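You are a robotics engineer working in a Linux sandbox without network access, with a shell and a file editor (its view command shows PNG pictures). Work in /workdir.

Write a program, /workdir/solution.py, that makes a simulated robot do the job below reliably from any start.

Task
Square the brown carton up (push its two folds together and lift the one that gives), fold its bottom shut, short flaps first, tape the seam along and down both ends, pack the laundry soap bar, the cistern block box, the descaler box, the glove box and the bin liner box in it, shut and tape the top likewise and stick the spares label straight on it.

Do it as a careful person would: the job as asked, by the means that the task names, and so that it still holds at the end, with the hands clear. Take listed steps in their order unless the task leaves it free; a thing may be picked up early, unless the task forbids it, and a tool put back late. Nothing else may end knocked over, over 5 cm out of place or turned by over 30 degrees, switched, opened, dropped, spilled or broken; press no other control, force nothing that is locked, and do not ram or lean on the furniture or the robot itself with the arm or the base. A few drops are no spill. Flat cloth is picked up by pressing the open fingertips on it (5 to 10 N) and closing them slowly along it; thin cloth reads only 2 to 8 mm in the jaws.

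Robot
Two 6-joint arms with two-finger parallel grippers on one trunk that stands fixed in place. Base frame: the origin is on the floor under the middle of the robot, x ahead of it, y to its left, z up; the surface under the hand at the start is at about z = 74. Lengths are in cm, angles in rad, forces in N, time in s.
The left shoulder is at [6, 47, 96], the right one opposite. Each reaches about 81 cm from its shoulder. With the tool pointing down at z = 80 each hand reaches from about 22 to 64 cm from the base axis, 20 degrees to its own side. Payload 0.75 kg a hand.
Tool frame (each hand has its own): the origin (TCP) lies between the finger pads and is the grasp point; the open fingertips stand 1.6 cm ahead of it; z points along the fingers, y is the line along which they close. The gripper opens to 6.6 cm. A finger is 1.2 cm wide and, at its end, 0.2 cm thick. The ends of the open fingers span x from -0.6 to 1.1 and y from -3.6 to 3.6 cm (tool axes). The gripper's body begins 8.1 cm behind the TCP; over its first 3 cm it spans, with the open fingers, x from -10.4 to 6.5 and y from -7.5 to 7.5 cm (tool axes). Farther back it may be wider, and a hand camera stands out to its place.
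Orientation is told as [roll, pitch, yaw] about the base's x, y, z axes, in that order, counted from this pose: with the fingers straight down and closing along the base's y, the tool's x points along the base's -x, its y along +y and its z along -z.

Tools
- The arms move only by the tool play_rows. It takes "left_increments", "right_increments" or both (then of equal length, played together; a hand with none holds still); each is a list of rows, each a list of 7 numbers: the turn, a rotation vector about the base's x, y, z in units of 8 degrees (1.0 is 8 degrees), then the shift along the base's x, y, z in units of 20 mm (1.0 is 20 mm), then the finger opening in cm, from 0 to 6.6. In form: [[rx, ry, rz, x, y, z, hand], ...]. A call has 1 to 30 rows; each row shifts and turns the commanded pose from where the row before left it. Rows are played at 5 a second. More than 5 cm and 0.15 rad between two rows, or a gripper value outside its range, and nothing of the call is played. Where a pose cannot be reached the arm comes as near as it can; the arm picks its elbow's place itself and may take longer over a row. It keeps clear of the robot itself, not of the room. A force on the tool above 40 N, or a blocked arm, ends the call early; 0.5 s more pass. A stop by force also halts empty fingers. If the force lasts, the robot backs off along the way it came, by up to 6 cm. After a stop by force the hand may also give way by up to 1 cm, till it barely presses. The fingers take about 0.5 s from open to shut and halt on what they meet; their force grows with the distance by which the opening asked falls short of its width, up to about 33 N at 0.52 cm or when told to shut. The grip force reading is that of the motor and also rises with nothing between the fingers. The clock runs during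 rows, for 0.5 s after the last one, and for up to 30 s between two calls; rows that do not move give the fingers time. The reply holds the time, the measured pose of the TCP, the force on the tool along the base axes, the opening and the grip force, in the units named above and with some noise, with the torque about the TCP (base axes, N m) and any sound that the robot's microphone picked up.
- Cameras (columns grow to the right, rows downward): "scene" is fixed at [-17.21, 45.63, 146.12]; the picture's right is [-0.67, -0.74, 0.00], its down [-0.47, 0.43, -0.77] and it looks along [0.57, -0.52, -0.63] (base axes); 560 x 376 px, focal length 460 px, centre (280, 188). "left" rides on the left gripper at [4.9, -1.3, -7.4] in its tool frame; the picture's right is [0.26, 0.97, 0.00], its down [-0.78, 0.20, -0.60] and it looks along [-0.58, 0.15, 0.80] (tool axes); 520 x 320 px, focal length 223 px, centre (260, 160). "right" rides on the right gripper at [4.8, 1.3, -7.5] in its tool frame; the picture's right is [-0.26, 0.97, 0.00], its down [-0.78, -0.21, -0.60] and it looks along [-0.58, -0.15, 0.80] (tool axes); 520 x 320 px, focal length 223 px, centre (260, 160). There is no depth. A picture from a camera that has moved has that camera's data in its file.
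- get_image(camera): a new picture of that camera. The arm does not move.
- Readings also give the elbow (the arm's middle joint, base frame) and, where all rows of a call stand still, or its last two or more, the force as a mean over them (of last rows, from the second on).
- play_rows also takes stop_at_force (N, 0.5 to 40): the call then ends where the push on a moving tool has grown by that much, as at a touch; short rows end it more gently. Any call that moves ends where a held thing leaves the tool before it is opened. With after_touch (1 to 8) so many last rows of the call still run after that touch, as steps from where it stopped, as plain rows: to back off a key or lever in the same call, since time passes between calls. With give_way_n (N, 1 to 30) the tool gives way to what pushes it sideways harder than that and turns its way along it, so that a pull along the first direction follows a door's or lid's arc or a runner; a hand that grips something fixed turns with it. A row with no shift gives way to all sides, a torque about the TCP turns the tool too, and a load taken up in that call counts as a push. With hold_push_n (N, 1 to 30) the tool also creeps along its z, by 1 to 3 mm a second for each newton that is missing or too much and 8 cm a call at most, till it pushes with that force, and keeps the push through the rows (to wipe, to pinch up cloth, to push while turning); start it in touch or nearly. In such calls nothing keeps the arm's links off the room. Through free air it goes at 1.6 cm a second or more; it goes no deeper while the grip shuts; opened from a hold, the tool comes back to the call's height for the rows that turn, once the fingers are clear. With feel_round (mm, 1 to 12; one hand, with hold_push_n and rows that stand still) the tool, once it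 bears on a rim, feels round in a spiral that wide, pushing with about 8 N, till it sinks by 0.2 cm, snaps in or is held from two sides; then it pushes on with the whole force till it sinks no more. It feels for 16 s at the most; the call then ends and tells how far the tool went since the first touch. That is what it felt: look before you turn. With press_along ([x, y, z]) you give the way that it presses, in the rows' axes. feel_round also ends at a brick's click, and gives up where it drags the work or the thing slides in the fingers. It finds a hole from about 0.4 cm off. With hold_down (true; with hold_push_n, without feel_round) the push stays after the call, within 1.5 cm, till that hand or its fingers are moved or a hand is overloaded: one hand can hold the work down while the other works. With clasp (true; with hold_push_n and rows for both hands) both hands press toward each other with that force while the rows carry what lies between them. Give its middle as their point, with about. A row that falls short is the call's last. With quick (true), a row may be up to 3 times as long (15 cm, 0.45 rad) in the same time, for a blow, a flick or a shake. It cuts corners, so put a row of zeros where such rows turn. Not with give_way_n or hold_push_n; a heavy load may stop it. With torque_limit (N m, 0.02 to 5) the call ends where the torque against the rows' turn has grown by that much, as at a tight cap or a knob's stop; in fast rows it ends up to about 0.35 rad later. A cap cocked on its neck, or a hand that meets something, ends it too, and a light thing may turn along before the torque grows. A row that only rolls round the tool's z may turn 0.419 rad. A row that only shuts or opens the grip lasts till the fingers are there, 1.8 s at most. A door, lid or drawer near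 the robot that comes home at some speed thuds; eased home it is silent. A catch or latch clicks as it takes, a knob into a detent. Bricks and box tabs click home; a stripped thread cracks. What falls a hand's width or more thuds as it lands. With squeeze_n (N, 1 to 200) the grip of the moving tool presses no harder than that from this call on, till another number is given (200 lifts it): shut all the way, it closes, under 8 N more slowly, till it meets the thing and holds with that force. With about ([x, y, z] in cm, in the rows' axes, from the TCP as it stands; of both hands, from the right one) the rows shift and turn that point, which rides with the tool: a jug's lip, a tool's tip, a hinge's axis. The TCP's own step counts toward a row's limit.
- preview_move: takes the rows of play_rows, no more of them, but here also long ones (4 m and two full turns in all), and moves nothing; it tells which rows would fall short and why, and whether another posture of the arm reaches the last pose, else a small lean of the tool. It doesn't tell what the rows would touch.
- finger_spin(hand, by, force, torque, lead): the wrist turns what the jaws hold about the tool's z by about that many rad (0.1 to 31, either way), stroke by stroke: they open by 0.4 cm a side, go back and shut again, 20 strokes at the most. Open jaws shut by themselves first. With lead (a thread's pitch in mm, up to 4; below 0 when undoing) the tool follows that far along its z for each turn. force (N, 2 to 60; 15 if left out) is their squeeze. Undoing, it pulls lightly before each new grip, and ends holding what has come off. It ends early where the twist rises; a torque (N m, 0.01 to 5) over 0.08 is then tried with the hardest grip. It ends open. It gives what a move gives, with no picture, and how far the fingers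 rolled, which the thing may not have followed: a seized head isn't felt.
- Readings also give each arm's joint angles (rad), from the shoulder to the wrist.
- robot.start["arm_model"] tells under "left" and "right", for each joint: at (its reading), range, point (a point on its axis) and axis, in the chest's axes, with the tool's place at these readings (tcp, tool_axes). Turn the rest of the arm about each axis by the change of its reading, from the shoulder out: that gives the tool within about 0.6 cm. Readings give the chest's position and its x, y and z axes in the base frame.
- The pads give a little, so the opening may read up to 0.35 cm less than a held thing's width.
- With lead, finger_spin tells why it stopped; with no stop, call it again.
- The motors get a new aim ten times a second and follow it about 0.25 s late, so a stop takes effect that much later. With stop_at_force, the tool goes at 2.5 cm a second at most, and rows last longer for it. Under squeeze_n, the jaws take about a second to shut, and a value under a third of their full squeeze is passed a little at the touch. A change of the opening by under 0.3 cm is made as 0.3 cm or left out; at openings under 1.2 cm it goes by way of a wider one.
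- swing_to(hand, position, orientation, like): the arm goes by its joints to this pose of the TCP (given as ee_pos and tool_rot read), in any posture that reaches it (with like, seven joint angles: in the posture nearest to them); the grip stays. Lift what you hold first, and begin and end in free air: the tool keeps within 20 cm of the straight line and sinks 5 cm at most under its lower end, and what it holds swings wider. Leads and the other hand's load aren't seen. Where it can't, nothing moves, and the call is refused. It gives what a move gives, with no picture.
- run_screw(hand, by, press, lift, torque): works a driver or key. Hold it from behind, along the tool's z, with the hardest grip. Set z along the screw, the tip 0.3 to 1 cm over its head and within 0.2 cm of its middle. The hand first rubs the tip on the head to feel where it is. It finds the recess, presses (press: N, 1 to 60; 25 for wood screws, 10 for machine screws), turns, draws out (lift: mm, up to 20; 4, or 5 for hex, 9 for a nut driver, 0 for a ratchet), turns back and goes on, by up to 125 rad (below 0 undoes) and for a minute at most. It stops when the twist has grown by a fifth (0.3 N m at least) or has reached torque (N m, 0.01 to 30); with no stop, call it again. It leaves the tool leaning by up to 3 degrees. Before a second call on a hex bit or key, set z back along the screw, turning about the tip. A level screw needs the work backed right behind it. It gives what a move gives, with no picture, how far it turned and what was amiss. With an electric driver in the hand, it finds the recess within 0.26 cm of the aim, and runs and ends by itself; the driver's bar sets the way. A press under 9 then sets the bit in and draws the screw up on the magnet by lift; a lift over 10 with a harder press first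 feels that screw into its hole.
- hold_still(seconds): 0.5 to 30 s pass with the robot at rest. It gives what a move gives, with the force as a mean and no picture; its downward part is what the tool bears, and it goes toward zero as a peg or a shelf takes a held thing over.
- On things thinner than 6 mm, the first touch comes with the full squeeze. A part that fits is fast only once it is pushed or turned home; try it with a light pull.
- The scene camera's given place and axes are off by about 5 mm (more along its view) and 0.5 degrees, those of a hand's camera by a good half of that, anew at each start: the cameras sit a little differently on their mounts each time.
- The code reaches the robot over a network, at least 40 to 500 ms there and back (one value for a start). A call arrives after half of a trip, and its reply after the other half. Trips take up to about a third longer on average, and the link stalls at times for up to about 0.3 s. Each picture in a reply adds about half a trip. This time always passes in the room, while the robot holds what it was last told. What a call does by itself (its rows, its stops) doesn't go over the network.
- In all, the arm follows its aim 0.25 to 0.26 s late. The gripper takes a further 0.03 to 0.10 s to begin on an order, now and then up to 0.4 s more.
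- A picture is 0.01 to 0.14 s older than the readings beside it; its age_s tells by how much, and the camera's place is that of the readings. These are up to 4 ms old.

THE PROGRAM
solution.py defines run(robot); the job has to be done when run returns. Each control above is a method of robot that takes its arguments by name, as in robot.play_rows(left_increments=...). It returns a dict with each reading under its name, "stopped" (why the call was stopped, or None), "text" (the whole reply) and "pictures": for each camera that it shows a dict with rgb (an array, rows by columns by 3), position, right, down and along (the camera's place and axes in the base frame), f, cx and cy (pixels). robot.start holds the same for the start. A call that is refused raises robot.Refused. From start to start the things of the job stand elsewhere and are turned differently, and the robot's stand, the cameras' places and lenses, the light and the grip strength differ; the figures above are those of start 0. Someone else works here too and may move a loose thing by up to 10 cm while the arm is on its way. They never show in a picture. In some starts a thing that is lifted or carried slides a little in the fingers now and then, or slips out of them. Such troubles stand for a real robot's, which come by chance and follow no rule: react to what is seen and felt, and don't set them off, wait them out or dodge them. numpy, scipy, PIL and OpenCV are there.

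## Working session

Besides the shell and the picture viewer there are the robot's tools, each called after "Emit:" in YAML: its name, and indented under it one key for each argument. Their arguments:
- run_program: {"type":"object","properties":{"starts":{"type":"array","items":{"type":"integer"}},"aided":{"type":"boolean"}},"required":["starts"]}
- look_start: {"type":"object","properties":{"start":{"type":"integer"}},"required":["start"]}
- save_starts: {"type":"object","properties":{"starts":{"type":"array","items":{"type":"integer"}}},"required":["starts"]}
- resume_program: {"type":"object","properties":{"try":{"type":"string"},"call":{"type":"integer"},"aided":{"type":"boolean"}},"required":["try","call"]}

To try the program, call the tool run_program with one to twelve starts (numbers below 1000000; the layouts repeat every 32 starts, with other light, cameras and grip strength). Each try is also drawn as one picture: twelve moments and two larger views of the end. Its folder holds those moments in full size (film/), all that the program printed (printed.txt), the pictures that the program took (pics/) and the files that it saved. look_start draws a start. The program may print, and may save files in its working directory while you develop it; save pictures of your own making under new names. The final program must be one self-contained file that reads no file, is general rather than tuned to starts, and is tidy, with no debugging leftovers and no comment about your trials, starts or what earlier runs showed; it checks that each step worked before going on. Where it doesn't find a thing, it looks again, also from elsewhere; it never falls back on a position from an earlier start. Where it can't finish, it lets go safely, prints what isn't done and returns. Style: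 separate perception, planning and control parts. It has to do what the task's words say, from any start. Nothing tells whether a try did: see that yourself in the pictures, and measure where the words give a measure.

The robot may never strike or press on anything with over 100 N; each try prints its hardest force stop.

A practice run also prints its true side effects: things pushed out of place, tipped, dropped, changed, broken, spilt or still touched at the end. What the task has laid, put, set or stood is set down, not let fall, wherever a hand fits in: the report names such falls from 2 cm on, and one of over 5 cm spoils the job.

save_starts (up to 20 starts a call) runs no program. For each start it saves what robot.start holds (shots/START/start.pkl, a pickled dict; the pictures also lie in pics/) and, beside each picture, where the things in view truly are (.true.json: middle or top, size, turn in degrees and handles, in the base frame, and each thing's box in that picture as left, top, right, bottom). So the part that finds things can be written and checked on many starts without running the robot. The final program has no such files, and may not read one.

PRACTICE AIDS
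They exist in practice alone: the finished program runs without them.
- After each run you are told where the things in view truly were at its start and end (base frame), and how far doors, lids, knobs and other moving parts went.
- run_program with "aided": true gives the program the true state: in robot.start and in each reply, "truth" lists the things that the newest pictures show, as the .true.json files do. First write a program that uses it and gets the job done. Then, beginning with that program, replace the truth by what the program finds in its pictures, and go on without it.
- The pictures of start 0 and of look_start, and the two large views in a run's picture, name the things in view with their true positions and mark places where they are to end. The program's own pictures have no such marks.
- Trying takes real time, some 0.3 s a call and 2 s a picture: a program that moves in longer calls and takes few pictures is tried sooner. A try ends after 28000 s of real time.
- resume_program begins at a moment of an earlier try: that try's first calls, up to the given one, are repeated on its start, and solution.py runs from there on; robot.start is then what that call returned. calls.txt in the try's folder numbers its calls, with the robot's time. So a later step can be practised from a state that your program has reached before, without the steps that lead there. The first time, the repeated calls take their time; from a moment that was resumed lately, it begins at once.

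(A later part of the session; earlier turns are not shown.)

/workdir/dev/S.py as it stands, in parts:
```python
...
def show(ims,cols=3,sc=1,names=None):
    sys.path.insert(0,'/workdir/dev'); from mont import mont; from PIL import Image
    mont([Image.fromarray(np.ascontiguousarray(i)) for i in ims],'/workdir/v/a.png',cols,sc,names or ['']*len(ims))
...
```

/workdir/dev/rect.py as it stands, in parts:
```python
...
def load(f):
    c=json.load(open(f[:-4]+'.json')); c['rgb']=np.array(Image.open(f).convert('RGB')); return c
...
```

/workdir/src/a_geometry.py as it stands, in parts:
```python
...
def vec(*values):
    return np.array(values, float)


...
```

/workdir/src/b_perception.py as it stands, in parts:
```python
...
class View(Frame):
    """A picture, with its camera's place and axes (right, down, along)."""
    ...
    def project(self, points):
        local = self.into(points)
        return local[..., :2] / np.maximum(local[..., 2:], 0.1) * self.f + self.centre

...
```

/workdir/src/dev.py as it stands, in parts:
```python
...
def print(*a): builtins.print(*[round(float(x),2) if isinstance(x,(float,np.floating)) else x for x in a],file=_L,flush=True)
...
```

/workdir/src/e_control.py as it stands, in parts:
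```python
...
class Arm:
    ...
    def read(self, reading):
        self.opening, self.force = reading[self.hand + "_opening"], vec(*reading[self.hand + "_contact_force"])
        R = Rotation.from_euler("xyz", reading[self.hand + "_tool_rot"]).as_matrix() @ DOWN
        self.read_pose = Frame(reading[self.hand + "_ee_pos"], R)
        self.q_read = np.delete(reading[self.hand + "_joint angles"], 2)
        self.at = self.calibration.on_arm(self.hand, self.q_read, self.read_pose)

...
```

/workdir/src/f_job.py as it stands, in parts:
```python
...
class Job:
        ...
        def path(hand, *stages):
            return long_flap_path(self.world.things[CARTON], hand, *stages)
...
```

Emit:
run_program:
  starts: [88,89,90,91,92,93,94,95,96,97,98,99]

```text
start 88: the program ran to its end; ended at 2056 s after 720 calls; force stops 0; side effects: none; picture: runs/150_start88/film.png
truly, at the start (base frame, cm): laundry soap bar middle [26.6, 13.0, 75.7], turned -8.0 degrees; brown carton inside top [33.8, -2.5, 82.8], turned -90.0 degrees; cistern block box middle [41.4, 36.3, 75.5], turned 147.0 degrees; descaler box middle [24.2, 32.4, 75.8], turned -104.0 degrees; glove box middle [29.8, -36.8, 75.9], turned -173.0 degrees; bin liner box middle [45.0, -37.8, 76.0], turned -2.0 degrees; spares label middle [47.0, 23.0, 81.5], turned -90.0 degrees; brown carton left bottom flap middle [29.3, 1.0, 74.9], turned to 0.0 degrees (shut 90.0, open 0.0); brown carton left wall middle [38.5, 1.0, 74.9], turned to 2.0 degrees (shut 90.0, open 0.0); brown carton front bottom flap middle [28.9, -2.5, 74.2], turned to 0.0 degrees (shut 90.0, open 0.0); label feeder middle [49.6, 23.0, 77.7], turned -90.0 degrees; brown carton left top flap middle [47.7,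 1.0, 74.9], turned to 0.0 degrees (shut 90.0, open 0.0); brown carton back bottom flap middle [28.9, -19.5, 75.2], turned to 0.0 degrees (shut 90.0, open 0.0); brown carton back wall middle [38.5, -19.5, 75.2], turned to 178.0 degrees (shut 90.0, open 0.0); brown carton back top flap middle [48.1, -19.5, 75.2], turned to 0.0 degrees (shut 90.0, open 0.0)
truly, at the end (base frame, cm): brown carton middle [40.1, 2.2, 79.5], turned -4.0 degrees; spares label middle [40.8, -3.5, 85.0], turned -92.0 degrees; red tape gun middle [41.6, -51.0, 76.9], turned 18.0 degrees; label feeder middle [49.6, 23.0, 77.7], turned -90.0 degrees; brown carton back wall middle [39.6, -15.2, 79.5], turned to 92.3 degrees (shut 90.0, open 0.0); brown carton back top flap middle [39.9, -10.9, 84.8], turned to 90.1 degrees (shut 90.0, open 0.0); brown carton left top flap middle [32.0, -5.8, 84.4], turned to 89.8 degrees (shut 90.0, open 0.0)
truly, parts that move: brown carton left bottom flap turns from 90 (shut) to 0 (open) degrees: 0 at the start, 0 to 137.1 on the way, 89.7 at the end; brown carton left wall turns from 90 (shut) to 0 (open) degrees: 2 at the start, 2 to 135 on the way, 87.7 at the end; brown carton front bottom flap turns from 90 (shut) to 0 (open) degrees: 0 at the start, -0.3 to 90.3 on the way, 89.7 at the end; brown carton left top flap turns from 90 (shut) to 0 (open) degrees: 0 at the start, 0 to 126.6 on the way, 89.8 at the end; brown carton back bottom flap turns from 90 (shut) to 0 (open) degrees: 0 at the start, -0.7 to 90.3 on the way, 90 at the end; brown carton back wall turns from 90 (shut) to 0 (open) degrees: 178 at the start, 45 to 178 on the way, 92.3 at the end; brown carton back top flap turns from 90 (shut) to 0 (open) degrees: 0 at the start, -2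 to 90.3 on the way, 90.1 at the end; brown carton front top flap turns from 90 (shut) to 0 (open) degrees: 0 at the start, -1.4 to 90.3 on the way, 90.1 at the end
The carton is packed, taped and labelled.

start 89: the program ran to its end; ended at 2008 s after 818 calls; force stops 0; side effects: none; picture: runs/150_start89/film.png
truly, at the start (base frame, cm): laundry soap bar middle [30.0, 10.5, 75.7], turned -2.0 degrees; brown carton inside top [48.8, -3.2, 82.8], turned -177.0 degrees; cistern block box middle [27.9, 18.9, 75.5], turned 166.0 degrees; descaler box middle [32.2, 35.5, 75.8], turned -151.0 degrees; glove box middle [30.0, -42.8, 75.9], turned 1.0 degrees; bin liner box middle [42.8, -37.8, 76.0], turned 51.0 degrees; spares label middle [47.0, 18.0, 81.5], turned -90.0 degrees; label feeder middle [49.6, 18.0, 77.7], turned -90.0 degrees; brown carton back bottom flap middle [31.6, 1.0, 75.2], turned to 0.0 degrees (shut 90.0, open 0.0); brown carton front bottom flap middle [48.6, 1.7, 74.2], turned to 0.0 degrees (shut 90.0, open 0.0); brown carton left bottom flap middle [52.1, 1.5, 74.9], turned to 0.0 degrees (shut 90.0, open 0.0); brown carton back top flap middle [32.5, -18.3, 75.2], turned to 0.0 degrees (shut 90.0, open 0.0); brown carton back wall middle [32.1, -8.7, 75.2], turned to 178.0 degrees (shut 90.0, open 0.0); brown carton right top flap middle [29.0, -18.1, 74.5], turned to -0.0 degrees (shut 90.0, open 0.0); brown carton left wall middle [52.5, -7.7, 74.9], turned to 2.0 degrees (shut 90.0, open 0.0); brown carton front top flap middle [49.5, -17.5, 74.2], turned to 0.0 degrees (shut 90.0, open 0.0)
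truly, at the end (base frame, cm): brown carton middle [39.2, 2.3, 79.5], turned -2.0 degrees; spares label middle [39.7, -3.1, 85.1], turned -90.0 degrees; red tape gun middle [41.5, -55.2, 76.9], turned 13.0 degrees; brown carton back wall middle [39.4, -15.0, 79.5], turned to 92.2 degrees (shut 90.0, open 0.0); brown carton back top flap middle [39.5, -10.7, 84.8], turned to 90.1 degrees (shut 90.0, open 0.0); label feeder middle [49.6, 18.0, 77.7], turned -90.0 degrees; brown carton left top flap middle [31.5, -6.0, 84.4], turned to 89.8 degrees (shut 90.0, open 0.0)
truly, parts that move: brown carton back bottom flap turns from 90 (shut) to 0 (open) degrees: 0 at the start, -2.6 to 90.3 on the way, 90 at the end; brown carton front bottom flap turns from 90 (shut) to 0 (open) degrees: 0 at the start, 0 to 90.3 on the way, 90 at the end; brown carton left bottom flap turns from 90 (shut) to 0 (open) degrees: 0 at the start, 0 to 136.6 on the way, 89.7 at the end; brown carton back top flap turns from 90 (shut) to 0 (open) degrees: 0 at the start, -2 to 90.3 on the way, 90.1 at the end; brown carton back wall turns from 90 (shut) to 0 (open) degrees: 178 at the start, 45 to 178 on the way, 92.2 at the end; brown carton right top flap turns from 90 (shut) to 0 (open) degrees: -0 at the start, -0.1 to 124.8 on the way, 89.8 at the end; brown carton left wall turns from 90 (shut) to 0 (open) degrees: 2 at the start, 2 to 135 on the way, 87.8 at the end; brown carton front top flap turns from 90 (shut) to 0 (open) degrees: 0 at the start, -1.4 to 90 on the way, 89.4 at the end
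Trying again: a move ended early (stopped in row 5 (left hand): the held thing left the tool; the commanded pose is now the measured one).
The carton is packed, taped and labelled.

start 90: the program ran to its end; ended at 2043 s after 751 calls; force stops 0; side effects: none; picture: runs/150_start90/film.png
truly, at the start (base frame, cm): laundry soap bar middle [30.0, 5.5, 75.7], turned -2.0 degrees; brown carton inside top [30.9, -11.8, 82.8], turned -92.0 degrees; cistern block box middle [23.4, 18.7, 75.5], turned -101.0 degrees; descaler box middle [37.8, 25.5, 75.8], turned 131.0 degrees; glove box middle [28.2, -46.1, 75.9], turned 17.0 degrees; bin liner box middle [50.9, -45.4, 76.0], turned -173.0 degrees; spares label middle [47.0, 13.0, 81.5], turned -90.0 degrees; brown carton back top flap middle [44.8, -29.2, 75.2], turned to 0.0 degrees (shut 90.0, open 0.0); brown carton back wall middle [35.2, -28.9, 75.2], turned to 178.0 degrees (shut 90.0, open 0.0); brown carton back bottom flap middle [25.6, -28.7, 75.2], turned to 0.0 degrees (shut 90.0, open 0.0); brown carton front top flap middle [45.3, -12.2, 74.2], turned to 0.0 degrees (shut 90.0, open 0.0); brown carton left bottom flap middle [26.5, -8.2, 74.9], turned to 0.0 degrees (shut 90.0, open 0.0); brown carton left top flap middle [45.0, -8.7, 74.9], turned to 0.0 degrees (shut 90.0, open 0.0); brown carton left wall middle [35.7, -8.4, 74.9], turned to 2.0 degrees (shut 90.0, open 0.0); brown carton front bottom flap middle [26.0, -11.7, 74.2], turned to 0.0 degrees (shut 90.0, open 0.0); label feeder middle [49.6, 13.0, 77.7], turned -90.0 degrees
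truly, at the end (base frame, cm): brown carton middle [39.0, 0.7, 79.5], turned -7.0 degrees; spares label middle [38.8, -5.1, 85.0], turned -96.0 degrees; red tape gun middle [41.2, -60.0, 76.9], turned 2.0 degrees; brown carton back wall middle [37.3, -16.6, 79.5], turned to 91.6 degrees (shut 90.0, open 0.0); brown carton back top flap middle [37.8, -12.3, 84.8], turned to 90.1 degrees (shut 90.0, open 0.0); brown carton left top flap middle [30.3, -6.8, 84.4], turned to 89.9 degrees (shut 90.0, open 0.0)
truly, parts that move: brown carton back top flap turns from 90 (shut) to 0 (open) degrees: 0 at the start, -1.5 to 90.3 on the way, 90.1 at the end; brown carton back wall turns from 90 (shut) to 0 (open) degrees: 178 at the start, 45 to 178 on the way, 91.6 at the end; brown carton back bottom flap turns from 90 (shut) to 0 (open) degrees: 0 at the start, -2.7 to 90.3 on the way, 90 at the end; brown carton front top flap turns from 90 (shut) to 0 (open) degrees: 0 at the start, -1.4 to 90.3 on the way, 90.1 at the end; brown carton left bottom flap turns from 90 (shut) to 0 (open) degrees: 0 at the start, 0 to 132.5 on the way, 89.7 at the end; brown carton left top flap turns from 90 (shut) to 0 (open) degrees: 0 at the start, 0 to 128.2 on the way, 89.9 at the end; brown carton left wall turns from 90 (shut) to 0 (open) degrees: 2 at the start, 2 to 135 on the way, 88.4 at the end; brown carton front bottom flap turns from 90 (shut) to 0 (open) degrees: 0 at the start, 0 to 90.3 on the way, 90 at the end
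The carton is packed, taped and labelled.

start 91: the program ran to its end; ended at 2016 s after 769 calls; force stops 0; side effects: none; picture: runs/150_start91/film.png
truly, at the start (base frame, cm): brown carton middle [40.8, 0.1, 74.2], turned -86.0 degrees; laundry soap bar middle [27.1, 15.0, 75.7], turned 1.0 degrees; brown carton inside top [36.1, -0.2, 82.8], turned -86.0 degrees; cistern block box middle [32.1, 24.6, 75.5], turned -15.0 degrees; descaler box middle [26.7, 36.7, 75.8], turned -66.0 degrees; glove box middle [42.5, -35.2, 75.9], turned -6.0 degrees; bin liner box middle [57.1, -34.7, 76.0], turned 1.0 degrees; spares label middle [44.9, 27.8, 81.5], turned -73.0 degrees; brown carton back bottom flap middle [32.3, -17.5, 75.2], turned to 0.0 degrees (shut 90.0, open 0.0); brown carton back wall middle [41.9, -16.9, 75.2], turned to 178.0 degrees (shut 90.0, open 0.0); brown carton front bottom flap middle [31.2, -0.5, 74.2], turned to 0.0 degrees (shut 90.0, open 0.0); brown carton left bottom flap middle [31.3, 3.0, 74.9], turned to 0.0 degrees (shut 90.0, open 0.0); brown carton left wall middle [40.6, 3.6, 74.9], turned to 2.0 degrees (shut 90.0, open 0.0); brown carton back top flap middle [51.5, -16.2, 75.2], turned to 0.0 degrees (shut 90.0, open 0.0); brown carton front top flap middle [50.4, 0.7, 74.2], turned to 0.0 degrees (shut 90.0, open 0.0); label feeder middle [47.4, 28.5, 77.7], turned -73.0 degrees
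truly, at the end (base frame, cm): brown carton middle [39.6, 1.7, 79.5], turned -4.0 degrees; spares label middle [40.5, -4.5, 85.0], turned -92.0 degrees; red tape gun middle [39.3, -52.7, 76.9], turned 15.0 degrees; label feeder middle [47.4, 28.5, 77.7], turned -73.0 degrees; brown carton back wall middle [39.1, -15.7, 79.5], turned to 92.2 degrees (shut 90.0, open 0.0); brown carton back top flap middle [39.4, -11.3, 84.8], turned to 90.1 degrees (shut 90.0, open 0.0); brown carton left top flap middle [31.5, -6.3, 84.4], turned to 89.8 degrees (shut 90.0, open 0.0)
truly, parts that move: brown carton back bottom flap turns from 90 (shut) to 0 (open) degrees: 0 at the start, -0.4 to 90.3 on the way, 90 at the end; brown carton back wall turns from 90 (shut) to 0 (open) degrees: 178 at the start, 45 to 178 on the way, 92.2 at the end; brown carton front bottom flap turns from 90 (shut) to 0 (open) degrees: 0 at the start, 0 to 90.3 on the way, 90 at the end; brown carton left bottom flap turns from 90 (shut) to 0 (open) degrees: 0 at the start, 0 to 133.8 on the way, 89.7 at the end; brown carton left wall turns from 90 (shut) to 0 (open) degrees: 2 at the start, 2 to 135 on the way, 87.8 at the end; brown carton back top flap turns from 90 (shut) to 0 (open) degrees: 0 at the start, -1.2 to 90.3 on the way, 90.1 at the end; brown carton front top flap turns from 90 (shut) to 0 (open) degrees: 0 at the start, -1.5 to 90.3 on the way, 89.7 at the end; brown carton left top flap turns from 90 (shut) to 0 (open) degrees: 0 at the start, -1 to 129.1 on the way, 89.8 at the end
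The carton is packed, taped and labelled.

start 92: the program ran to its end; ended at 1877 s after 740 calls; force stops 0; side effects: none; picture: runs/150_start92/film.png
truly, at the start (base frame, cm): brown carton middle [38.5, -12.5, 74.2], turned -90.0 degrees; laundry soap bar middle [34.3, 13.4, 75.7], turned -2.0 degrees; brown carton inside top [33.8, -12.5, 82.8], turned -90.0 degrees; cistern block box middle [44.1, 25.2, 75.5], turned -36.0 degrees; descaler box middle [27.1, 31.1, 75.8], turned -104.0 degrees; glove box middle [30.0, -47.8, 75.9], turned 1.0 degrees; bin liner box middle [45.0, -47.8, 76.0], turned -2.0 degrees; spares label middle [47.0, 13.0, 81.5], turned -90.0 degrees; brown carton back wall middle [38.5, -29.5, 75.2], turned to 178.0 degrees (shut 90.0, open 0.0); brown carton back bottom flap middle [28.9, -29.5, 75.2], turned to 0.0 degrees (shut 90.0, open 0.0); label feeder middle [49.6, 13.0, 77.7], turned -90.0 degrees; brown carton right wall middle [38.5, -33.0, 74.5], turned to 2.0 degrees (shut 90.0, open 0.0); brown carton right bottom flap middle [29.2, -33.0, 74.5], turned to -0.0 degrees (shut 90.0, open 0.0); brown carton left wall middle [38.5, -9.0, 74.9], turned to 2.0 degrees (shut 90.0, open 0.0); brown carton left bottom flap middle [29.3, -9.0, 74.9], turned to 0.0 degrees (shut 90.0, open 0.0); brown carton front bottom flap middle [28.9, -12.5, 74.2], turned to 0.0 degrees (shut 90.0, open 0.0)
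truly, at the end (base frame, cm): brown carton middle [39.6, 2.1, 79.5], turned -2.0 degrees; spares label middle [40.0, -3.5, 85.0], turned -92.0 degrees; red tape gun middle [41.3, -60.2, 76.9], turned 2.0 degrees; brown carton back wall middle [39.6, -15.2, 79.5], turned to 91.8 degrees (shut 90.0, open 0.0); brown carton back top flap middle [39.7, -10.9, 84.8], turned to 90.1 degrees (shut 90.0, open 0.0); brown carton left top flap middle [31.7, -6.2, 84.4], turned to 89.8 degrees (shut 90.0, open 0.0)
truly, parts that move: brown carton back wall turns from 90 (shut) to 0 (open) degrees: 178 at the start, 45 to 178 on the way, 91.8 at the end; brown carton back bottom flap turns from 90 (shut) to 0 (open) degrees: 0 at the start, -4 to 90.3 on the way, 90.1 at the end; brown carton right wall turns from 90 (shut) to 0 (open) degrees: 2 at the start, 2 to 135 on the way, 88.2 at the end; brown carton right bottom flap turns from 90 (shut) to 0 (open) degrees: -0 at the start, -1.5 to 133.8 on the way, 89.8 at the end; brown carton left wall turns from 90 (shut) to 0 (open) degrees: 2 at the start, 2 to 135 on the way, 88.2 at the end; brown carton left bottom flap turns from 90 (shut) to 0 (open) degrees: 0 at the start, 0 to 138.4 on the way, 89.8 at the end; brown carton front bottom flap turns from 90 (shut) to 0 (open) degrees: 0 at the start, 0 to 90.3 on the way, 90.2 at the end; brown carton left top flap turns from 90 (shut) to 0 (open) degrees: 0 at the start, 0 to 128.6 on the way, 89.8 at the end
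The carton is packed, taped and labelled.

start 93: the program ran to its end; ended at 1842 s after 709 calls; force stops 0; side effects: none; picture: runs/150_start93/film.png
truly, at the start (base frame, cm): brown carton middle [45.2, -7.2, 74.2], turned -92.0 degrees; laundry soap bar middle [44.3, 12.4, 75.7], turned -33.0 degrees; brown carton inside top [40.5, -7.0, 82.8], turned -92.0 degrees; cistern block box middle [34.6, 14.7, 75.5], turned 89.0 degrees; descaler box middle [39.9, 26.8, 75.8], turned 166.0 degrees; glove box middle [32.3, -41.8, 75.9], turned -16.0 degrees; bin liner box middle [51.0, -41.8, 76.0], turned 2.0 degrees; spares label middle [59.5, 14.8, 81.5], turned -69.0 degrees; brown carton back bottom flap middle [35.0, -23.9, 75.2], turned to 0.0 degrees (shut 90.0, open 0.0); brown carton back wall middle [44.7, -24.2, 75.2], turned to 178.0 degrees (shut 90.0, open 0.0); brown carton front bottom flap middle [35.6, -6.9, 74.2], turned to 0.0 degrees (shut 90.0, open 0.0); brown carton left bottom flap middle [36.1, -3.4, 74.9], turned to 0.0 degrees (shut 90.0, open 0.0); brown carton left wall middle [45.3, -3.7, 74.9], turned to 2.0 degrees (shut 90.0, open 0.0); brown carton back top flap middle [54.3, -24.5, 75.2], turned to 0.0 degrees (shut 90.0, open 0.0); brown carton front top flap middle [54.9, -7.5, 74.2], turned to 0.0 degrees (shut 90.0, open 0.0); brown carton left top flap middle [54.6, -4.0, 74.9], turned to 0.0 degrees (shut 90.0, open 0.0)
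truly, at the end (base frame, cm): brown carton middle [39.4, 2.7, 79.5], turned -2.0 degrees; spares label middle [40.0, -2.7, 85.0], turned -93.0 degrees; red tape gun middle [48.5, -59.0, 76.9], turned 23.0 degrees; brown carton back wall middle [39.2, -14.7, 79.5], turned to 91.6 degrees (shut 90.0, open 0.0); brown carton back top flap middle [39.4, -10.4, 84.8], turned to 90.1 degrees (shut 90.0, open 0.0); brown carton left top flap middle [31.5, -5.6, 84.4], turned to 90.0 degrees (shut 90.0, open 0.0)
truly, parts that move: brown carton back bottom flap turns from 90 (shut) to 0 (open) degrees: 0 at the start, -2.3 to 90.3 on the way, 90 at the end; brown carton back wall turns from 90 (shut) to 0 (open) degrees: 178 at the start, 45 to 178 on the way, 91.6 at the end; brown carton front bottom flap turns from 90 (shut) to 0 (open) degrees: 0 at the start, -1 to 90.3 on the way, 90 at the end; brown carton left bottom flap turns from 90 (shut) to 0 (open) degrees: 0 at the start, 0 to 136.8 on the way, 89.7 at the end; brown carton left wall turns from 90 (shut) to 0 (open) degrees: 2 at the start, 2 to 135 on the way, 88.4 at the end; brown carton back top flap turns from 90 (shut) to 0 (open) degrees: 0 at the start, -1.2 to 90.3 on the way, 90.1 at the end; brown carton front top flap turns from 90 (shut) to 0 (open) degrees: 0 at the start, -0.9 to 90.3 on the way, 90.3 at the end; brown carton left top flap turns from 90 (shut) to 0 (open) degrees: 0 at the start, -0.7 to 129.9 on the way, 90 at the end
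The carton is packed, taped and labelled.

start 94: the program ran to its end; ended at 1829 s after 743 calls; force stops 0; side effects: none; picture: runs/150_start94/film.png
truly, at the start (base frame, cm): brown carton middle [42.5, -14.8, 74.2], turned -95.0 degrees; laundry soap bar middle [37.3, 5.0, 75.7], turned -6.0 degrees; brown carton inside top [37.8, -14.4, 82.8], turned -95.0 degrees; cistern block box middle [38.5, 13.3, 75.5], turned 1.0 degrees; descaler box middle [31.3, 21.3, 75.8], turned 0.0 degrees; glove box middle [28.3, -45.9, 75.9], turned -4.0 degrees; bin liner box middle [43.3, -47.6, 76.0], turned -4.0 degrees; spares label middle [50.3, 14.7, 81.5], turned -79.0 degrees; brown carton left bottom flap middle [33.6, -10.5, 74.9], turned to 0.0 degrees (shut 90.0, open 0.0); brown carton left wall middle [42.8, -11.3, 74.9], turned to 2.0 degrees (shut 90.0, open 0.0); brown carton back bottom flap middle [31.4, -30.9, 75.2], turned to 0.0 degrees (shut 90.0, open 0.0); brown carton front bottom flap middle [32.9, -14.0, 74.2], turned to 0.0 degrees (shut 90.0, open 0.0); brown carton back wall middle [41.0, -31.7, 75.2], turned to 178.0 degrees (shut 90.0, open 0.0); label feeder middle [52.9, 15.2, 77.7], turned -79.0 degrees; brown carton right bottom flap middle [31.5, -34.4, 74.5], turned to -0.0 degrees (shut 90.0, open 0.0); brown carton left top flap middle [52.0, -12.1, 74.9], turned to 0.0 degrees (shut 90.0, open 0.0)
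truly, at the end (base frame, cm): brown carton middle [40.4, 2.2, 79.5], turned -3.0 degrees; spares label middle [40.8, -4.6, 85.1], turned -92.0 degrees; red tape gun middle [39.8, -60.3, 76.9], turned 5.0 degrees; brown carton back wall middle [40.2, -15.1, 79.5], turned to 92.3 degrees (shut 90.0, open 0.0); brown carton back top flap middle [40.4, -10.8, 84.8], turned to 90.1 degrees (shut 90.0, open 0.0); brown carton left top flap middle [32.4, -5.9, 84.4], turned to 89.8 degrees (shut 90.0, open 0.0)
truly, parts that move: brown carton left bottom flap turns from 90 (shut) to 0 (open) degrees: 0 at the start, 0 to 138.2 on the way, 89.7 at the end; brown carton left wall turns from 90 (shut) to 0 (open) degrees: 2 at the start, 2 to 135 on the way, 87.7 at the end; brown carton back bottom flap turns from 90 (shut) to 0 (open) degrees: 0 at the start, -5.9 to 90.3 on the way, 90 at the end; brown carton front bottom flap turns from 90 (shut) to 0 (open) degrees: 0 at the start, -0.2 to 90.3 on the way, 89.5 at the end; brown carton back wall turns from 90 (shut) to 0 (open) degrees: 178 at the start, 45 to 178 on the way, 92.3 at the end; brown carton right bottom flap turns from 90 (shut) to 0 (open) degrees: -0 at the start, -1.5 to 136.5 on the way, 89.8 at the end; brown carton left top flap turns from 90 (shut) to 0 (open) degrees: 0 at the start, -0.3 to 128 on the way, 89.8 at the end; brown carton back top flap turns from 90 (shut) to 0 (open) degrees: 0 at the start, -2 to 90.3 on the way, 90.1 at the end
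The carton is packed, taped and labelled.

start 95: the program ran to its end; ended at 2084 s after 762 calls; force stops 0; side effects: none; picture: runs/150_start95/film.png
truly, at the start (base frame, cm): brown carton middle [41.7, -13.7, 74.2], turned -70.0 degrees; laundry soap bar middle [27.6, 5.6, 75.7], turned 171.0 degrees; brown carton inside top [37.3, -15.3, 82.8], turned -70.0 degrees; cistern block box middle [36.3, 14.5, 75.5], turned 8.0 degrees; descaler box middle [29.6, 26.5, 75.8], turned 168.0 degrees; glove box middle [28.8, -43.4, 75.9], turned 29.0 degrees; bin liner box middle [49.4, -48.8, 76.0], turned 22.0 degrees; spares label middle [50.5, 9.1, 81.5], turned -94.0 degrees; brown carton left wall middle [40.6, -10.4, 74.9], turned to 2.0 degrees (shut 90.0, open 0.0); label feeder middle [53.1, 9.0, 77.7], turned -94.0 degrees; brown carton left bottom flap middle [31.8, -13.5, 74.9], turned to 0.0 degrees (shut 90.0, open 0.0); brown carton left top flap middle [49.3, -7.3, 74.9], turned to 0.0 degrees (shut 90.0, open 0.0); brown carton front bottom flap middle [32.6, -16.9, 74.2], turned to 0.0 degrees (shut 90.0, open 0.0); brown carton back bottom flap middle [38.3, -32.9, 75.2], turned to 0.0 degrees (shut 90.0, open 0.0); brown carton front top flap middle [50.8, -10.5, 74.2], turned to 0.0 degrees (shut 90.0, open 0.0); brown carton right bottom flap middle [39.9, -36.1, 74.5], turned to -0.0 degrees (shut 90.0, open 0.0)
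truly, at the end (base frame, cm): brown carton middle [40.0, -0.3, 79.5], turned -3.0 degrees; spares label middle [40.8, -6.1, 85.0], turned -98.0 degrees; red tape gun middle [38.3, -63.9, 76.9], turned 10.0 degrees; brown carton back wall middle [39.8, -17.7, 79.5], turned to 92.3 degrees (shut 90.0, open 0.0); brown carton back top flap middle [40.0, -13.4, 84.8], turned to 90.1 degrees (shut 90.0, open 0.0); brown carton left top flap middle [32.0, -8.5, 84.4], turned to 89.9 degrees (shut 90.0, open 0.0); brown carton left wall middle [27.7, -8.4, 79.5], turned to 87.7 degrees (shut 90.0, open 0.0)
truly, parts that move: brown carton left wall turns from 90 (shut) to 0 (open) degrees: 2 at the start, 2 to 135 on the way, 87.7 at the end; brown carton left bottom flap turns from 90 (shut) to 0 (open) degrees: 0 at the start, 0 to 139.1 on the way, 89.7 at the end; brown carton left top flap turns from 90 (shut) to 0 (open) degrees: 0 at the start, -0.6 to 130.5 on the way, 89.9 at the end; brown carton front bottom flap turns from 90 (shut) to 0 (open) degrees: 0 at the start, 0 to 90.3 on the way, 90.1 at the end; brown carton back bottom flap turns from 90 (shut) to 0 (open) degrees: 0 at the start, -2.3 to 90.3 on the way, 90.1 at the end; brown carton front top flap turns from 90 (shut) to 0 (open) degrees: 0 at the start, -1.4 to 90.3 on the way, 90.2 at the end; brown carton right bottom flap turns from 90 (shut) to 0 (open) degrees: -0 at the start, -0.5 to 135.7 on the way, 89.8 at the end; brown carton right wall turns from 90 (shut) to 0 (open) degrees: 2 at the start, 2 to 135 on the way, 87.7 at the end
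Trying again: the glove box is not in the carton.
The carton is packed, taped and labelled.

start 96: the program ran to its end; ended at 1760 s after 696 calls; force stops 0; side effects: none; picture: runs/150_start96/film.png
truly, at the start (base frame, cm): laundry soap bar middle [43.0, 17.2, 75.7], turned 16.0 degrees; brown carton inside top [32.7, -3.0, 82.8], turned -77.0 degrees; cistern block box middle [50.9, 35.1, 75.5], turned -167.0 degrees; descaler box middle [34.7, 29.3, 75.8], turned 161.0 degrees; glove box middle [46.1, -34.0, 75.9], turned 0.0 degrees; bin liner box middle [59.2, -32.0, 76.0], turned 16.0 degrees; spares label middle [57.9, 20.6, 81.5], turned -105.0 degrees; brown carton left bottom flap middle [27.5, -0.6, 74.9], turned to 0.0 degrees (shut 90.0, open 0.0); brown carton left wall middle [36.5, 1.5, 74.9], turned to 2.0 degrees (shut 90.0, open 0.0); brown carton back bottom flap middle [31.7, -20.6, 75.2], turned to 0.0 degrees (shut 90.0, open 0.0); brown carton front bottom flap middle [27.9, -4.1, 74.2], turned to 0.0 degrees (shut 90.0, open 0.0); brown carton right bottom flap middle [32.8, -24.0, 74.5], turned to -0.0 degrees (shut 90.0, open 0.0); brown carton back wall middle [41.1, -18.5, 75.2], turned to 178.0 degrees (shut 90.0, open 0.0); brown carton left top flap middle [45.5, 3.5, 74.9], turned to 0.0 degrees (shut 90.0, open 0.0); brown carton front top flap middle [46.7, 0.2, 74.2], turned to 0.0 degrees (shut 90.0, open 0.0); brown carton back top flap middle [50.5, -16.4, 75.2], turned to 0.0 degrees (shut 90.0, open 0.0)
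truly, at the end (base frame, cm): brown carton middle [39.9, 2.3, 79.5], turned -3.0 degrees; spares label middle [39.7, -3.3, 85.0], turned -93.0 degrees; red tape gun middle [44.6, -52.4, 76.9], turned 13.0 degrees; brown carton back wall middle [39.5, -15.1, 79.5], turned to 92.3 degrees (shut 90.0, open 0.0); brown carton back top flap middle [39.8, -10.7, 84.8], turned to 90.1 degrees (shut 90.0, open 0.0); brown carton left top flap middle [31.8, -5.8, 84.4], turned to 89.8 degrees (shut 90.0, open 0.0)
truly, parts that move: brown carton left bottom flap turns from 90 (shut) to 0 (open) degrees: 0 at the start, 0 to 137.5 on the way, 89.7 at the end; brown carton left wall turns from 90 (shut) to 0 (open) degrees: 2 at the start, 2 to 135 on the way, 87.7 at the end; brown carton back bottom flap turns from 90 (shut) to 0 (open) degrees: 0 at the start, -2.6 to 90.3 on the way, 90 at the end; brown carton front bottom flap turns from 90 (shut) to 0 (open) degrees: 0 at the start, -0.7 to 90.3 on the way, 90 at the end; brown carton right bottom flap turns from 90 (shut) to 0 (open) degrees: -0 at the start, -0.2 to 135.6 on the way, 89.7 at the end; brown carton back wall turns from 90 (shut) to 0 (open) degrees: 178 at the start, 45 to 178 on the way, 92.3 at the end; brown carton left top flap turns from 90 (shut) to 0 (open) degrees: 0 at the start, 0 to 128.5 on the way, 89.8 at the end; brown carton front top flap turns from 90 (shut) to 0 (open) degrees: 0 at the start, -1.4 to 90.1 on the way, 89.9 at the end
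The carton is packed, taped and labelled.

start 97: the program ran to its end; ended at 2140 s after 759 calls; force stops 0; side effects: none; picture: runs/150_start97/film.png
truly, at the start (base frame, cm): laundry soap bar middle [30.0, 10.5, 75.7], turned -2.0 degrees; brown carton inside top [33.8, -7.5, 82.8], turned -90.0 degrees; cistern block box middle [28.0, 22.9, 75.5], turned -54.0 degrees; descaler box middle [39.0, 29.9, 75.8], turned -53.0 degrees; glove box middle [30.0, -42.8, 75.9], turned 1.0 degrees; bin liner box middle [45.0, -42.8, 76.0], turned -2.0 degrees; spares label middle [47.0, 18.0, 81.5], turned -90.0 degrees; brown carton back wall middle [38.5, -24.5, 75.2], turned to 178.0 degrees (shut 90.0, open 0.0); brown carton left wall middle [38.5, -4.0, 74.9], turned to 2.0 degrees (shut 90.0, open 0.0); brown carton left bottom flap middle [29.3, -4.0, 74.9], turned to 0.0 degrees (shut 90.0, open 0.0); brown carton back bottom flap middle [28.9, -24.5, 75.2], turned to 0.0 degrees (shut 90.0, open 0.0); label feeder middle [49.6, 18.0, 77.7], turned -90.0 degrees; brown carton back top flap middle [48.1, -24.5, 75.2], turned to 0.0 degrees (shut 90.0, open 0.0); brown carton front bottom flap middle [28.9, -7.5, 74.2], turned to 0.0 degrees (shut 90.0, open 0.0); brown carton left top flap middle [47.7, -4.0, 74.9], turned to 0.0 degrees (shut 90.0, open 0.0); brown carton front top flap middle [48.1, -7.5, 74.2], turned to 0.0 degrees (shut 90.0, open 0.0)
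truly, at the end (base frame, cm): brown carton middle [40.6, 2.5, 79.5], turned -4.0 degrees; spares label middle [40.9, -3.0, 85.0], turned -93.0 degrees; red tape gun middle [42.2, -56.4, 76.9], turned 8.0 degrees; brown carton back wall middle [40.0, -14.9, 79.5], turned to 92.3 degrees (shut 90.0, open 0.0); brown carton back top flap middle [40.3, -10.5, 84.8], turned to 90.1 degrees (shut 90.0, open 0.0); label feeder middle [49.6, 18.0, 77.7], turned -90.0 degrees
truly, parts that move: brown carton back wall turns from 90 (shut) to 0 (open) degrees: 178 at the start, 45 to 178 on the way, 92.3 at the end; brown carton left wall turns from 90 (shut) to 0 (open) degrees: 2 at the start, 2 to 135 on the way, 87.7 at the end; brown carton left bottom flap turns from 90 (shut) to 0 (open) degrees: 0 at the start, 0 to 134 on the way, 89.7 at the end; brown carton back bottom flap turns from 90 (shut) to 0 (open) degrees: 0 at the start, -2.3 to 90.3 on the way, 90 at the end; brown carton back top flap turns from 90 (shut) to 0 (open) degrees: 0 at the start, -1.4 to 90.3 on the way, 90.1 at the end; brown carton front bottom flap turns from 90 (shut) to 0 (open) degrees: 0 at the start, -0.7 to 90.3 on the way, 89.6 at the end; brown carton left top flap turns from 90 (shut) to 0 (open) degrees: 0 at the start, -1.1 to 129.2 on the way, 90 at the end; brown carton front top flap turns from 90 (shut) to 0 (open) degrees: 0 at the start, -1.4 to 90.3 on the way, 90.3 at the end
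Trying again: a move ended early (stopped in row 11 (right hand): the held thing left the tool; the commanded pose is now the measured one).
The carton is packed, taped and labelled.

start 98: the program ran to its end; ended at 2187 s after 808 calls; force stops 0; side effects: none; picture: runs/150_start98/film.png
truly, at the start (base frame, cm): brown carton middle [43.5, -2.5, 74.2], turned -90.0 degrees; laundry soap bar middle [42.8, 18.4, 75.7], turned -98.0 degrees; brown carton inside top [38.8, -2.5, 82.8], turned -90.0 degrees; cistern block box middle [33.8, 40.9, 75.5], turned -90.0 degrees; descaler box middle [32.4, 23.9, 75.8], turned 7.0 degrees; glove box middle [35.0, -37.8, 75.9], turned 1.0 degrees; bin liner box middle [57.2, -37.2, 76.0], turned 26.0 degrees; spares label middle [52.0, 23.0, 81.5], turned -90.0 degrees; brown carton back bottom flap middle [33.9, -19.5, 75.2], turned to 0.0 degrees (shut 90.0, open 0.0); brown carton front bottom flap middle [33.9, -2.5, 74.2], turned to 0.0 degrees (shut 90.0, open 0.0); brown carton left bottom flap middle [34.3, 1.0, 74.9], turned to 0.0 degrees (shut 90.0, open 0.0); brown carton back wall middle [43.5, -19.5, 75.2], turned to 178.0 degrees (shut 90.0, open 0.0); brown carton left wall middle [43.5, 1.0, 74.9], turned to 2.0 degrees (shut 90.0, open 0.0); brown carton back top flap middle [53.1, -19.5, 75.2], turned to 0.0 degrees (shut 90.0, open 0.0); brown carton front top flap middle [53.1, -2.5, 74.2], turned to 0.0 degrees (shut 90.0, open 0.0); brown carton left top flap middle [52.7, 1.0, 74.9], turned to 0.0 degrees (shut 90.0, open 0.0)
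truly, at the end (base frame, cm): brown carton middle [38.8, 1.5, 79.5], turned -4.0 degrees; spares label middle [39.0, -4.1, 85.0], turned -96.0 degrees; red tape gun middle [47.0, -51.1, 76.9], turned 16.0 degrees; brown carton back wall middle [38.2, -15.8, 79.5], turned to 92.3 degrees (shut 90.0, open 0.0); brown carton back top flap middle [38.5, -11.5, 84.8], turned to 90.1 degrees (shut 90.0, open 0.0); label feeder middle [54.6, 23.0, 77.7], turned -90.0 degrees; brown carton left top flap middle [30.7, -6.4, 84.4], turned to 89.8 degrees (shut 90.0, open 0.0)
truly, parts that move: brown carton back bottom flap turns from 90 (shut) to 0 (open) degrees: 0 at the start, -1.6 to 90.3 on the way, 90 at the end; brown carton front bottom flap turns from 90 (shut) to 0 (open) degrees: 0 at the start, 0 to 90.3 on the way, 90 at the end; brown carton left bottom flap turns from 90 (shut) to 0 (open) degrees: 0 at the start, 0 to 131.8 on the way, 89.7 at the end; brown carton back wall turns from 90 (shut) to 0 (open) degrees: 178 at the start, 45 to 178 on the way, 92.3 at the end; brown carton left wall turns from 90 (shut) to 0 (open) degrees: 2 at the start, 2 to 135 on the way, 87.7 at the end; brown carton back top flap turns from 90 (shut) to 0 (open) degrees: 0 at the start, -1.2 to 90.3 on the way, 90.1 at the end; brown carton front top flap turns from 90 (shut) to 0 (open) degrees: 0 at the start, -1.5 to 90.1 on the way, 89.7 at the end; brown carton left top flap turns from 90 (shut) to 0 (open) degrees: 0 at the start, 0 to 126.8 on the way, 89.8 at the end
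Trying again: a move ended early (stopped in row 8 (left hand): the held thing left the tool; the commanded pose is now the measured one).
Trying again: the label is not in the fingers.
The carton is packed, taped and labelled.

start 99: the program ran to its end; ended at 1944 s after 807 calls; force stops 0; side effects: none; picture: runs/150_start99/film.png
truly, at the start (base frame, cm): brown carton middle [45.5, -3.1, 74.2], turned -87.0 degrees; laundry soap bar middle [38.6, 15.0, 75.7], turned -14.0 degrees; brown carton inside top [40.8, -3.3, 82.8], turned -87.0 degrees; cistern block box middle [38.2, 25.9, 75.5], turned -20.0 degrees; descaler box middle [39.4, 38.0, 75.8], turned 43.0 degrees; glove box middle [35.7, -36.7, 75.9], turned -23.0 degrees; bin liner box middle [59.1, -38.9, 76.0], turned -164.0 degrees; spares label middle [49.8, 27.4, 81.5], turned -84.0 degrees; brown carton back bottom flap middle [36.7, -20.5, 75.2], turned to 0.0 degrees (shut 90.0, open 0.0); brown carton front bottom flap middle [35.9, -3.6, 74.2], turned to 0.0 degrees (shut 90.0, open 0.0); brown carton left bottom flap middle [36.1, 0.0, 74.9], turned to 0.0 degrees (shut 90.0, open 0.0); brown carton back wall middle [46.3, -20.0, 75.2], turned to 178.0 degrees (shut 90.0, open 0.0); brown carton left wall middle [45.3, 0.4, 74.9], turned to 2.0 degrees (shut 90.0, open 0.0); brown carton right wall middle [46.5, -23.6, 74.5], turned to 2.0 degrees (shut 90.0, open 0.0); brown carton back top flap middle [56.0, -19.6, 75.2], turned to 0.0 degrees (shut 90.0, open 0.0); label feeder middle [52.4, 27.7, 77.7], turned -84.0 degrees
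truly, at the end (base frame, cm): brown carton middle [40.7, 2.5, 79.5], turned -4.0 degrees; spares label middle [40.9, -2.9, 85.0], turned -93.0 degrees; red tape gun middle [50.0, -54.5, 76.9], turned 10.0 degrees; label feeder middle [52.4, 27.7, 77.7], turned -84.0 degrees; brown carton back wall middle [40.2, -14.9, 79.5], turned to 92.2 degrees (shut 90.0, open 0.0); brown carton back top flap middle [40.5, -10.5, 84.8], turned to 90.1 degrees (shut 90.0, open 0.0); brown carton left top flap middle [32.6, -5.5, 84.4], turned to 90.0 degrees (shut 90.0, open 0.0)
truly, parts that move: brown carton back bottom flap turns from 90 (shut) to 0 (open) degrees: 0 at the start, -2.3 to 90.3 on the way, 90 at the end; brown carton front bottom flap turns from 90 (shut) to 0 (open) degrees: 0 at the start, -1.3 to 90.3 on the way, 90 at the end; brown carton left bottom flap turns from 90 (shut) to 0 (open) degrees: 0 at the start, 0 to 135.9 on the way, 89.7 at the end; brown carton back wall turns from 90 (shut) to 0 (open) degrees: 178 at the start, 45 to 178 on the way, 92.2 at the end; brown carton left wall turns from 90 (shut) to 0 (open) degrees: 2 at the start, 2 to 135 on the way, 87.8 at the end; brown carton right wall turns from 90 (shut) to 0 (open) degrees: 2 at the start, 2 to 135 on the way, 87.8 at the end; brown carton back top flap turns from 90 (shut) to 0 (open) degrees: 0 at the start, -1.2 to 90.3 on the way, 90.1 at the end; brown carton left top flap turns from 90 (shut) to 0 (open) degrees: 0 at the start, -0.8 to 128.3 on the way, 90 at the end
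Trying again: a move ended early (stopped in row 5 (left hand): the held thing left the tool; the commanded pose is now the measured one).
Trying again: a move ended early (stopped in row 5 (left hand): the held thing left the tool; the commanded pose is now the measured one).
The carton is packed, taped and labelled.
```

```bash
cd /workdir && cmp solution.py keep/150.py && ls runs/150_start88 runs/150_start88/film && python3 -c "
from PIL import Image
print(Image.open('runs/150_start88/film.png').size)"; grep -c . runs/150_start88/calls.txt; sed -n 230,240p runs/150_start88/calls.txt | cut -c1-200
```

```text
runs/150_start88:
calls.txt
film
film.png
pics
printed.txt
solution.py

runs/150_start88/film:
00_0s.png
01_132s.png
02_350s.png
03_605s.png
04_846s.png
05_1047s.png
06_1325s.png
07_1565s.png
08_1679s.png
09_1795s.png
10_1952s.png
11_2056s.png
(1280, 1000)
716
230 683.7 s play_rows
231 689.6 s play_rows
232 695.5 s play_rows
233 701.2 s play_rows
234 702.7 s play_rows
235 703.1 s get_image
236 703.6 s get_image
237 708.8 s play_rows
238 713.9 s play_rows
239 718.7 s play_rows
240 720.2 s play_rows
```

View /workdir/runs/150_start95/film.png

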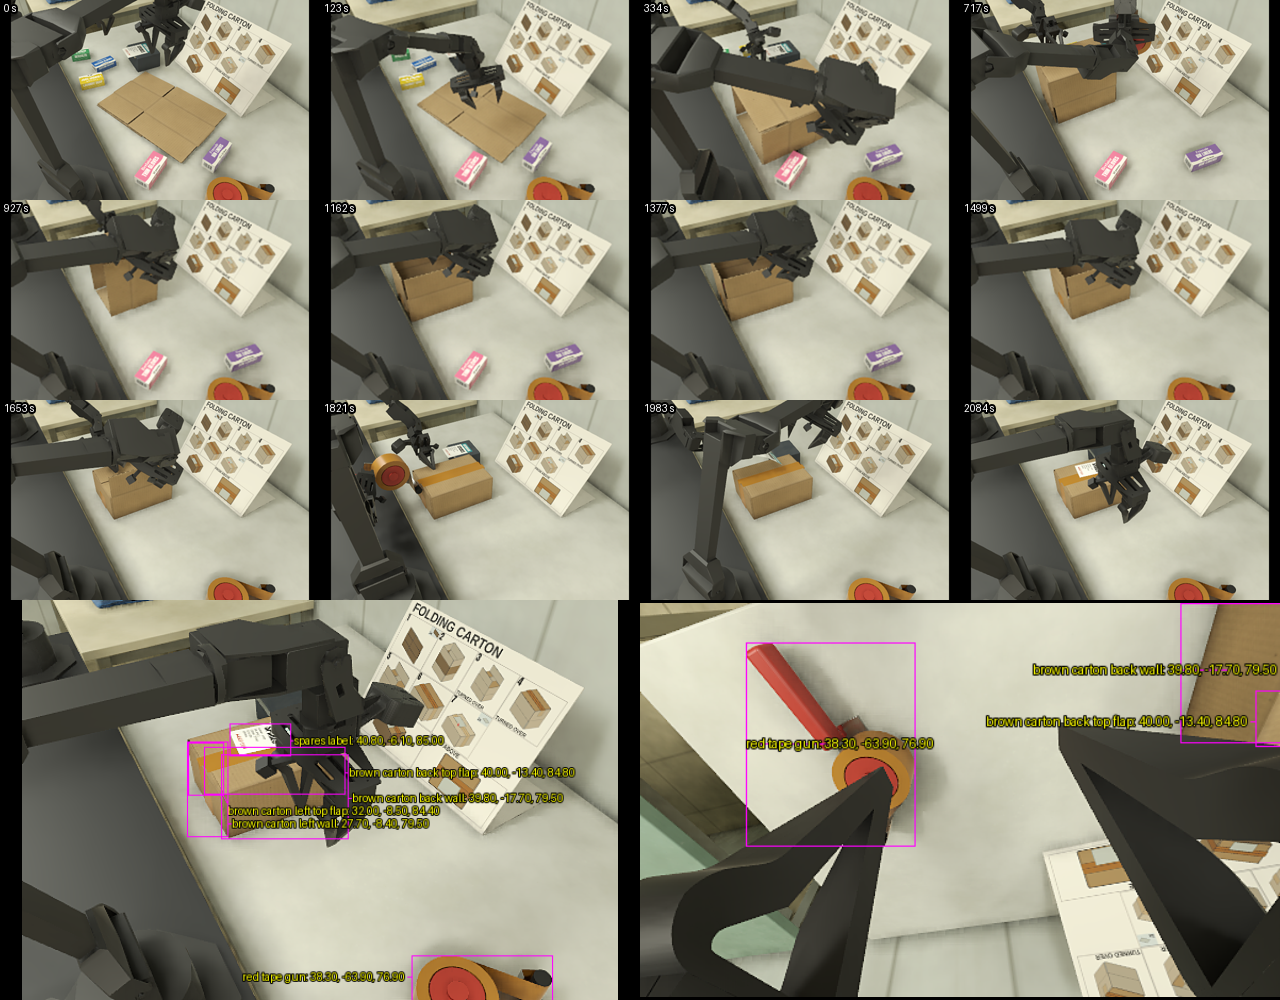

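```bash
cd /workdir && cat > dev/tops.py <<'E'
"""tops RUN: rectified last overhead view of each start (uncalibrated)"""
exec(open('/workdir/dev/S.py').read())
from PIL import Image
ims=[];names=[]
for d in sorted(glob.glob(f'/workdir/runs/{sys.argv[1]}_*')):
    P=sorted(glob.glob(d+'/pics/*_scene.png'),key=lambda x:int(os.path.basename(x).split('_')[0]))
    f=P[-2][:-4]; j=json.load(open(f+'.json')); j['rgb']=np.array(Image.open(f+'.png').convert('RGB')); v=View('scene',j,None)
    c=v.project(vec(39,-7,81)).astype(int); ims.append(cv2.resize(v.rgb[max(c[1]-80,0):c[1]+80,c[0]-95:c[0]+95],None,fx=2,fy=2,interpolation=cv2.INTER_CUBIC)); names.append(os.path.basename(d))
show(ims,4,1,names)
E
python3 dev/tops.py 150; grep -n "def label_place" -B6 -A50 src/d_plan.py
```

```text
402-# Planning: the label
403-# ======================================================================
404-
405-LABEL_BITE = 1.3
406-
407-
408:def label_place(rim):
409-    """On the carton's top, and far enough out for the hand that comes from the robot's side."""
410-    return Frame(rim.out((np.clip(40.5 - rim.p[0], 0, 3.5), 2.5, 0.3)), rim.R)
411-
412-
413-def label_pose(ahead, height, slope, grip, down):
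414-    """Label frame, x away from the robot: the fingers over and under the label's near end."""
415-    z = X * cosd(slope) - Z * sind(slope)
416-    return Pose(vec(LABEL_BITE - LABEL_LENGTH / 2 + ahead, 0, height) - TIP * z, tool_axes(z, -Y), grip, -down * Z)
417-
418-
419-LABEL_IN_TOOL = Frame(*label_pose(0, 9, 25, 0, 0)[:2]).inverse.frame(Frame((-0.3, 0, 7), rot(Y, 48)))
420-
421-
422-def label_paths(label):
423-    """By stages: take the label that lies at a frame, or lay it there."""
424-    stages = {"reach": [(-4, 5, 18, 2.5), (-4, 1.5, 18, 2.5), (0, 0, 18, 2.5)],
425-              "peel": [(0, 0, 18, 0), (-1, 1, 18, 0), (-2, 3, 18, 0), (-3, 6, 18, 0), (-3, 12, 18, 0)],
426-              "lay": [(0, 9, 25, 0), (0, 0.7, 25, 0)],
427-              "leave": [(0, 1, 25, 1.5), (-4, 1.3, 25, 1.5), (-4.5, 1.3, 32, 0)],
428-              "hold": [(-4.5, 0.3, 32, 0), (-4.5, 0.3, 32, 0, 9)]}
429-    return {stage: [label.pose(pose) for pose in sweep(label_pose, [(*key, 0)[:5] for key in keys], 0.7)]
430-            for stage, keys in stages.items()}
431-
432-
433-def rubbing_pose(x, y, height, down):
434-    """Label frame: the right hand's shut fingertips on the label, leaning so that they glide on it."""
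435-    R = rot(X, 28) @ rot(Z, -90) @ DOWN
436-    return Pose(vec(x, y, height + 0.3) - TIP * R[:, 2], R, 0, -down * Z)
437-
438-
439-def rubbing_paths(label):
440-    """By stages: tack the label's far half while its near end is still held, then rub all of it down."""
441-    def rubbed(*spots):
442-        return [(x, y, 0, 5) for x, y in spots]
443-    stages = chained({
444-        "tack": [(4, -6, 8, 0), (4, 0, 3, 0), (4, 0, 0, 0), *rubbed((4, 0), (2, 0))],
445-        "rub": [*rubbed((-5.2, 0), (-5.2, 2.7), (5.2, 2.7), (5.2, -2.7), (-5.2, -2.7)), (-5.2, -2.7, 0, 0), (-4, -5, 6, 0)]})
446-    return {stage: [label.pose(pose) for pose in sweep(rubbing_pose, keys, 0.6)] for stage, keys in stages.items()}
447-
448-
449-# ======================================================================
450-# Planning: places to look from
451-# ======================================================================
452-
453-def camera_mount(hand):
454-    """A hand camera's frame in its tool's frame."""
455-    s = SIDE[hand][1]
456-    return Frame((4.83, -1.33 * s, -7.45), tool_axes(vec(-0.58, 0.15 * s, 0.8), vec(0.26 * s, 0.97, 0)))
457-
458-
```

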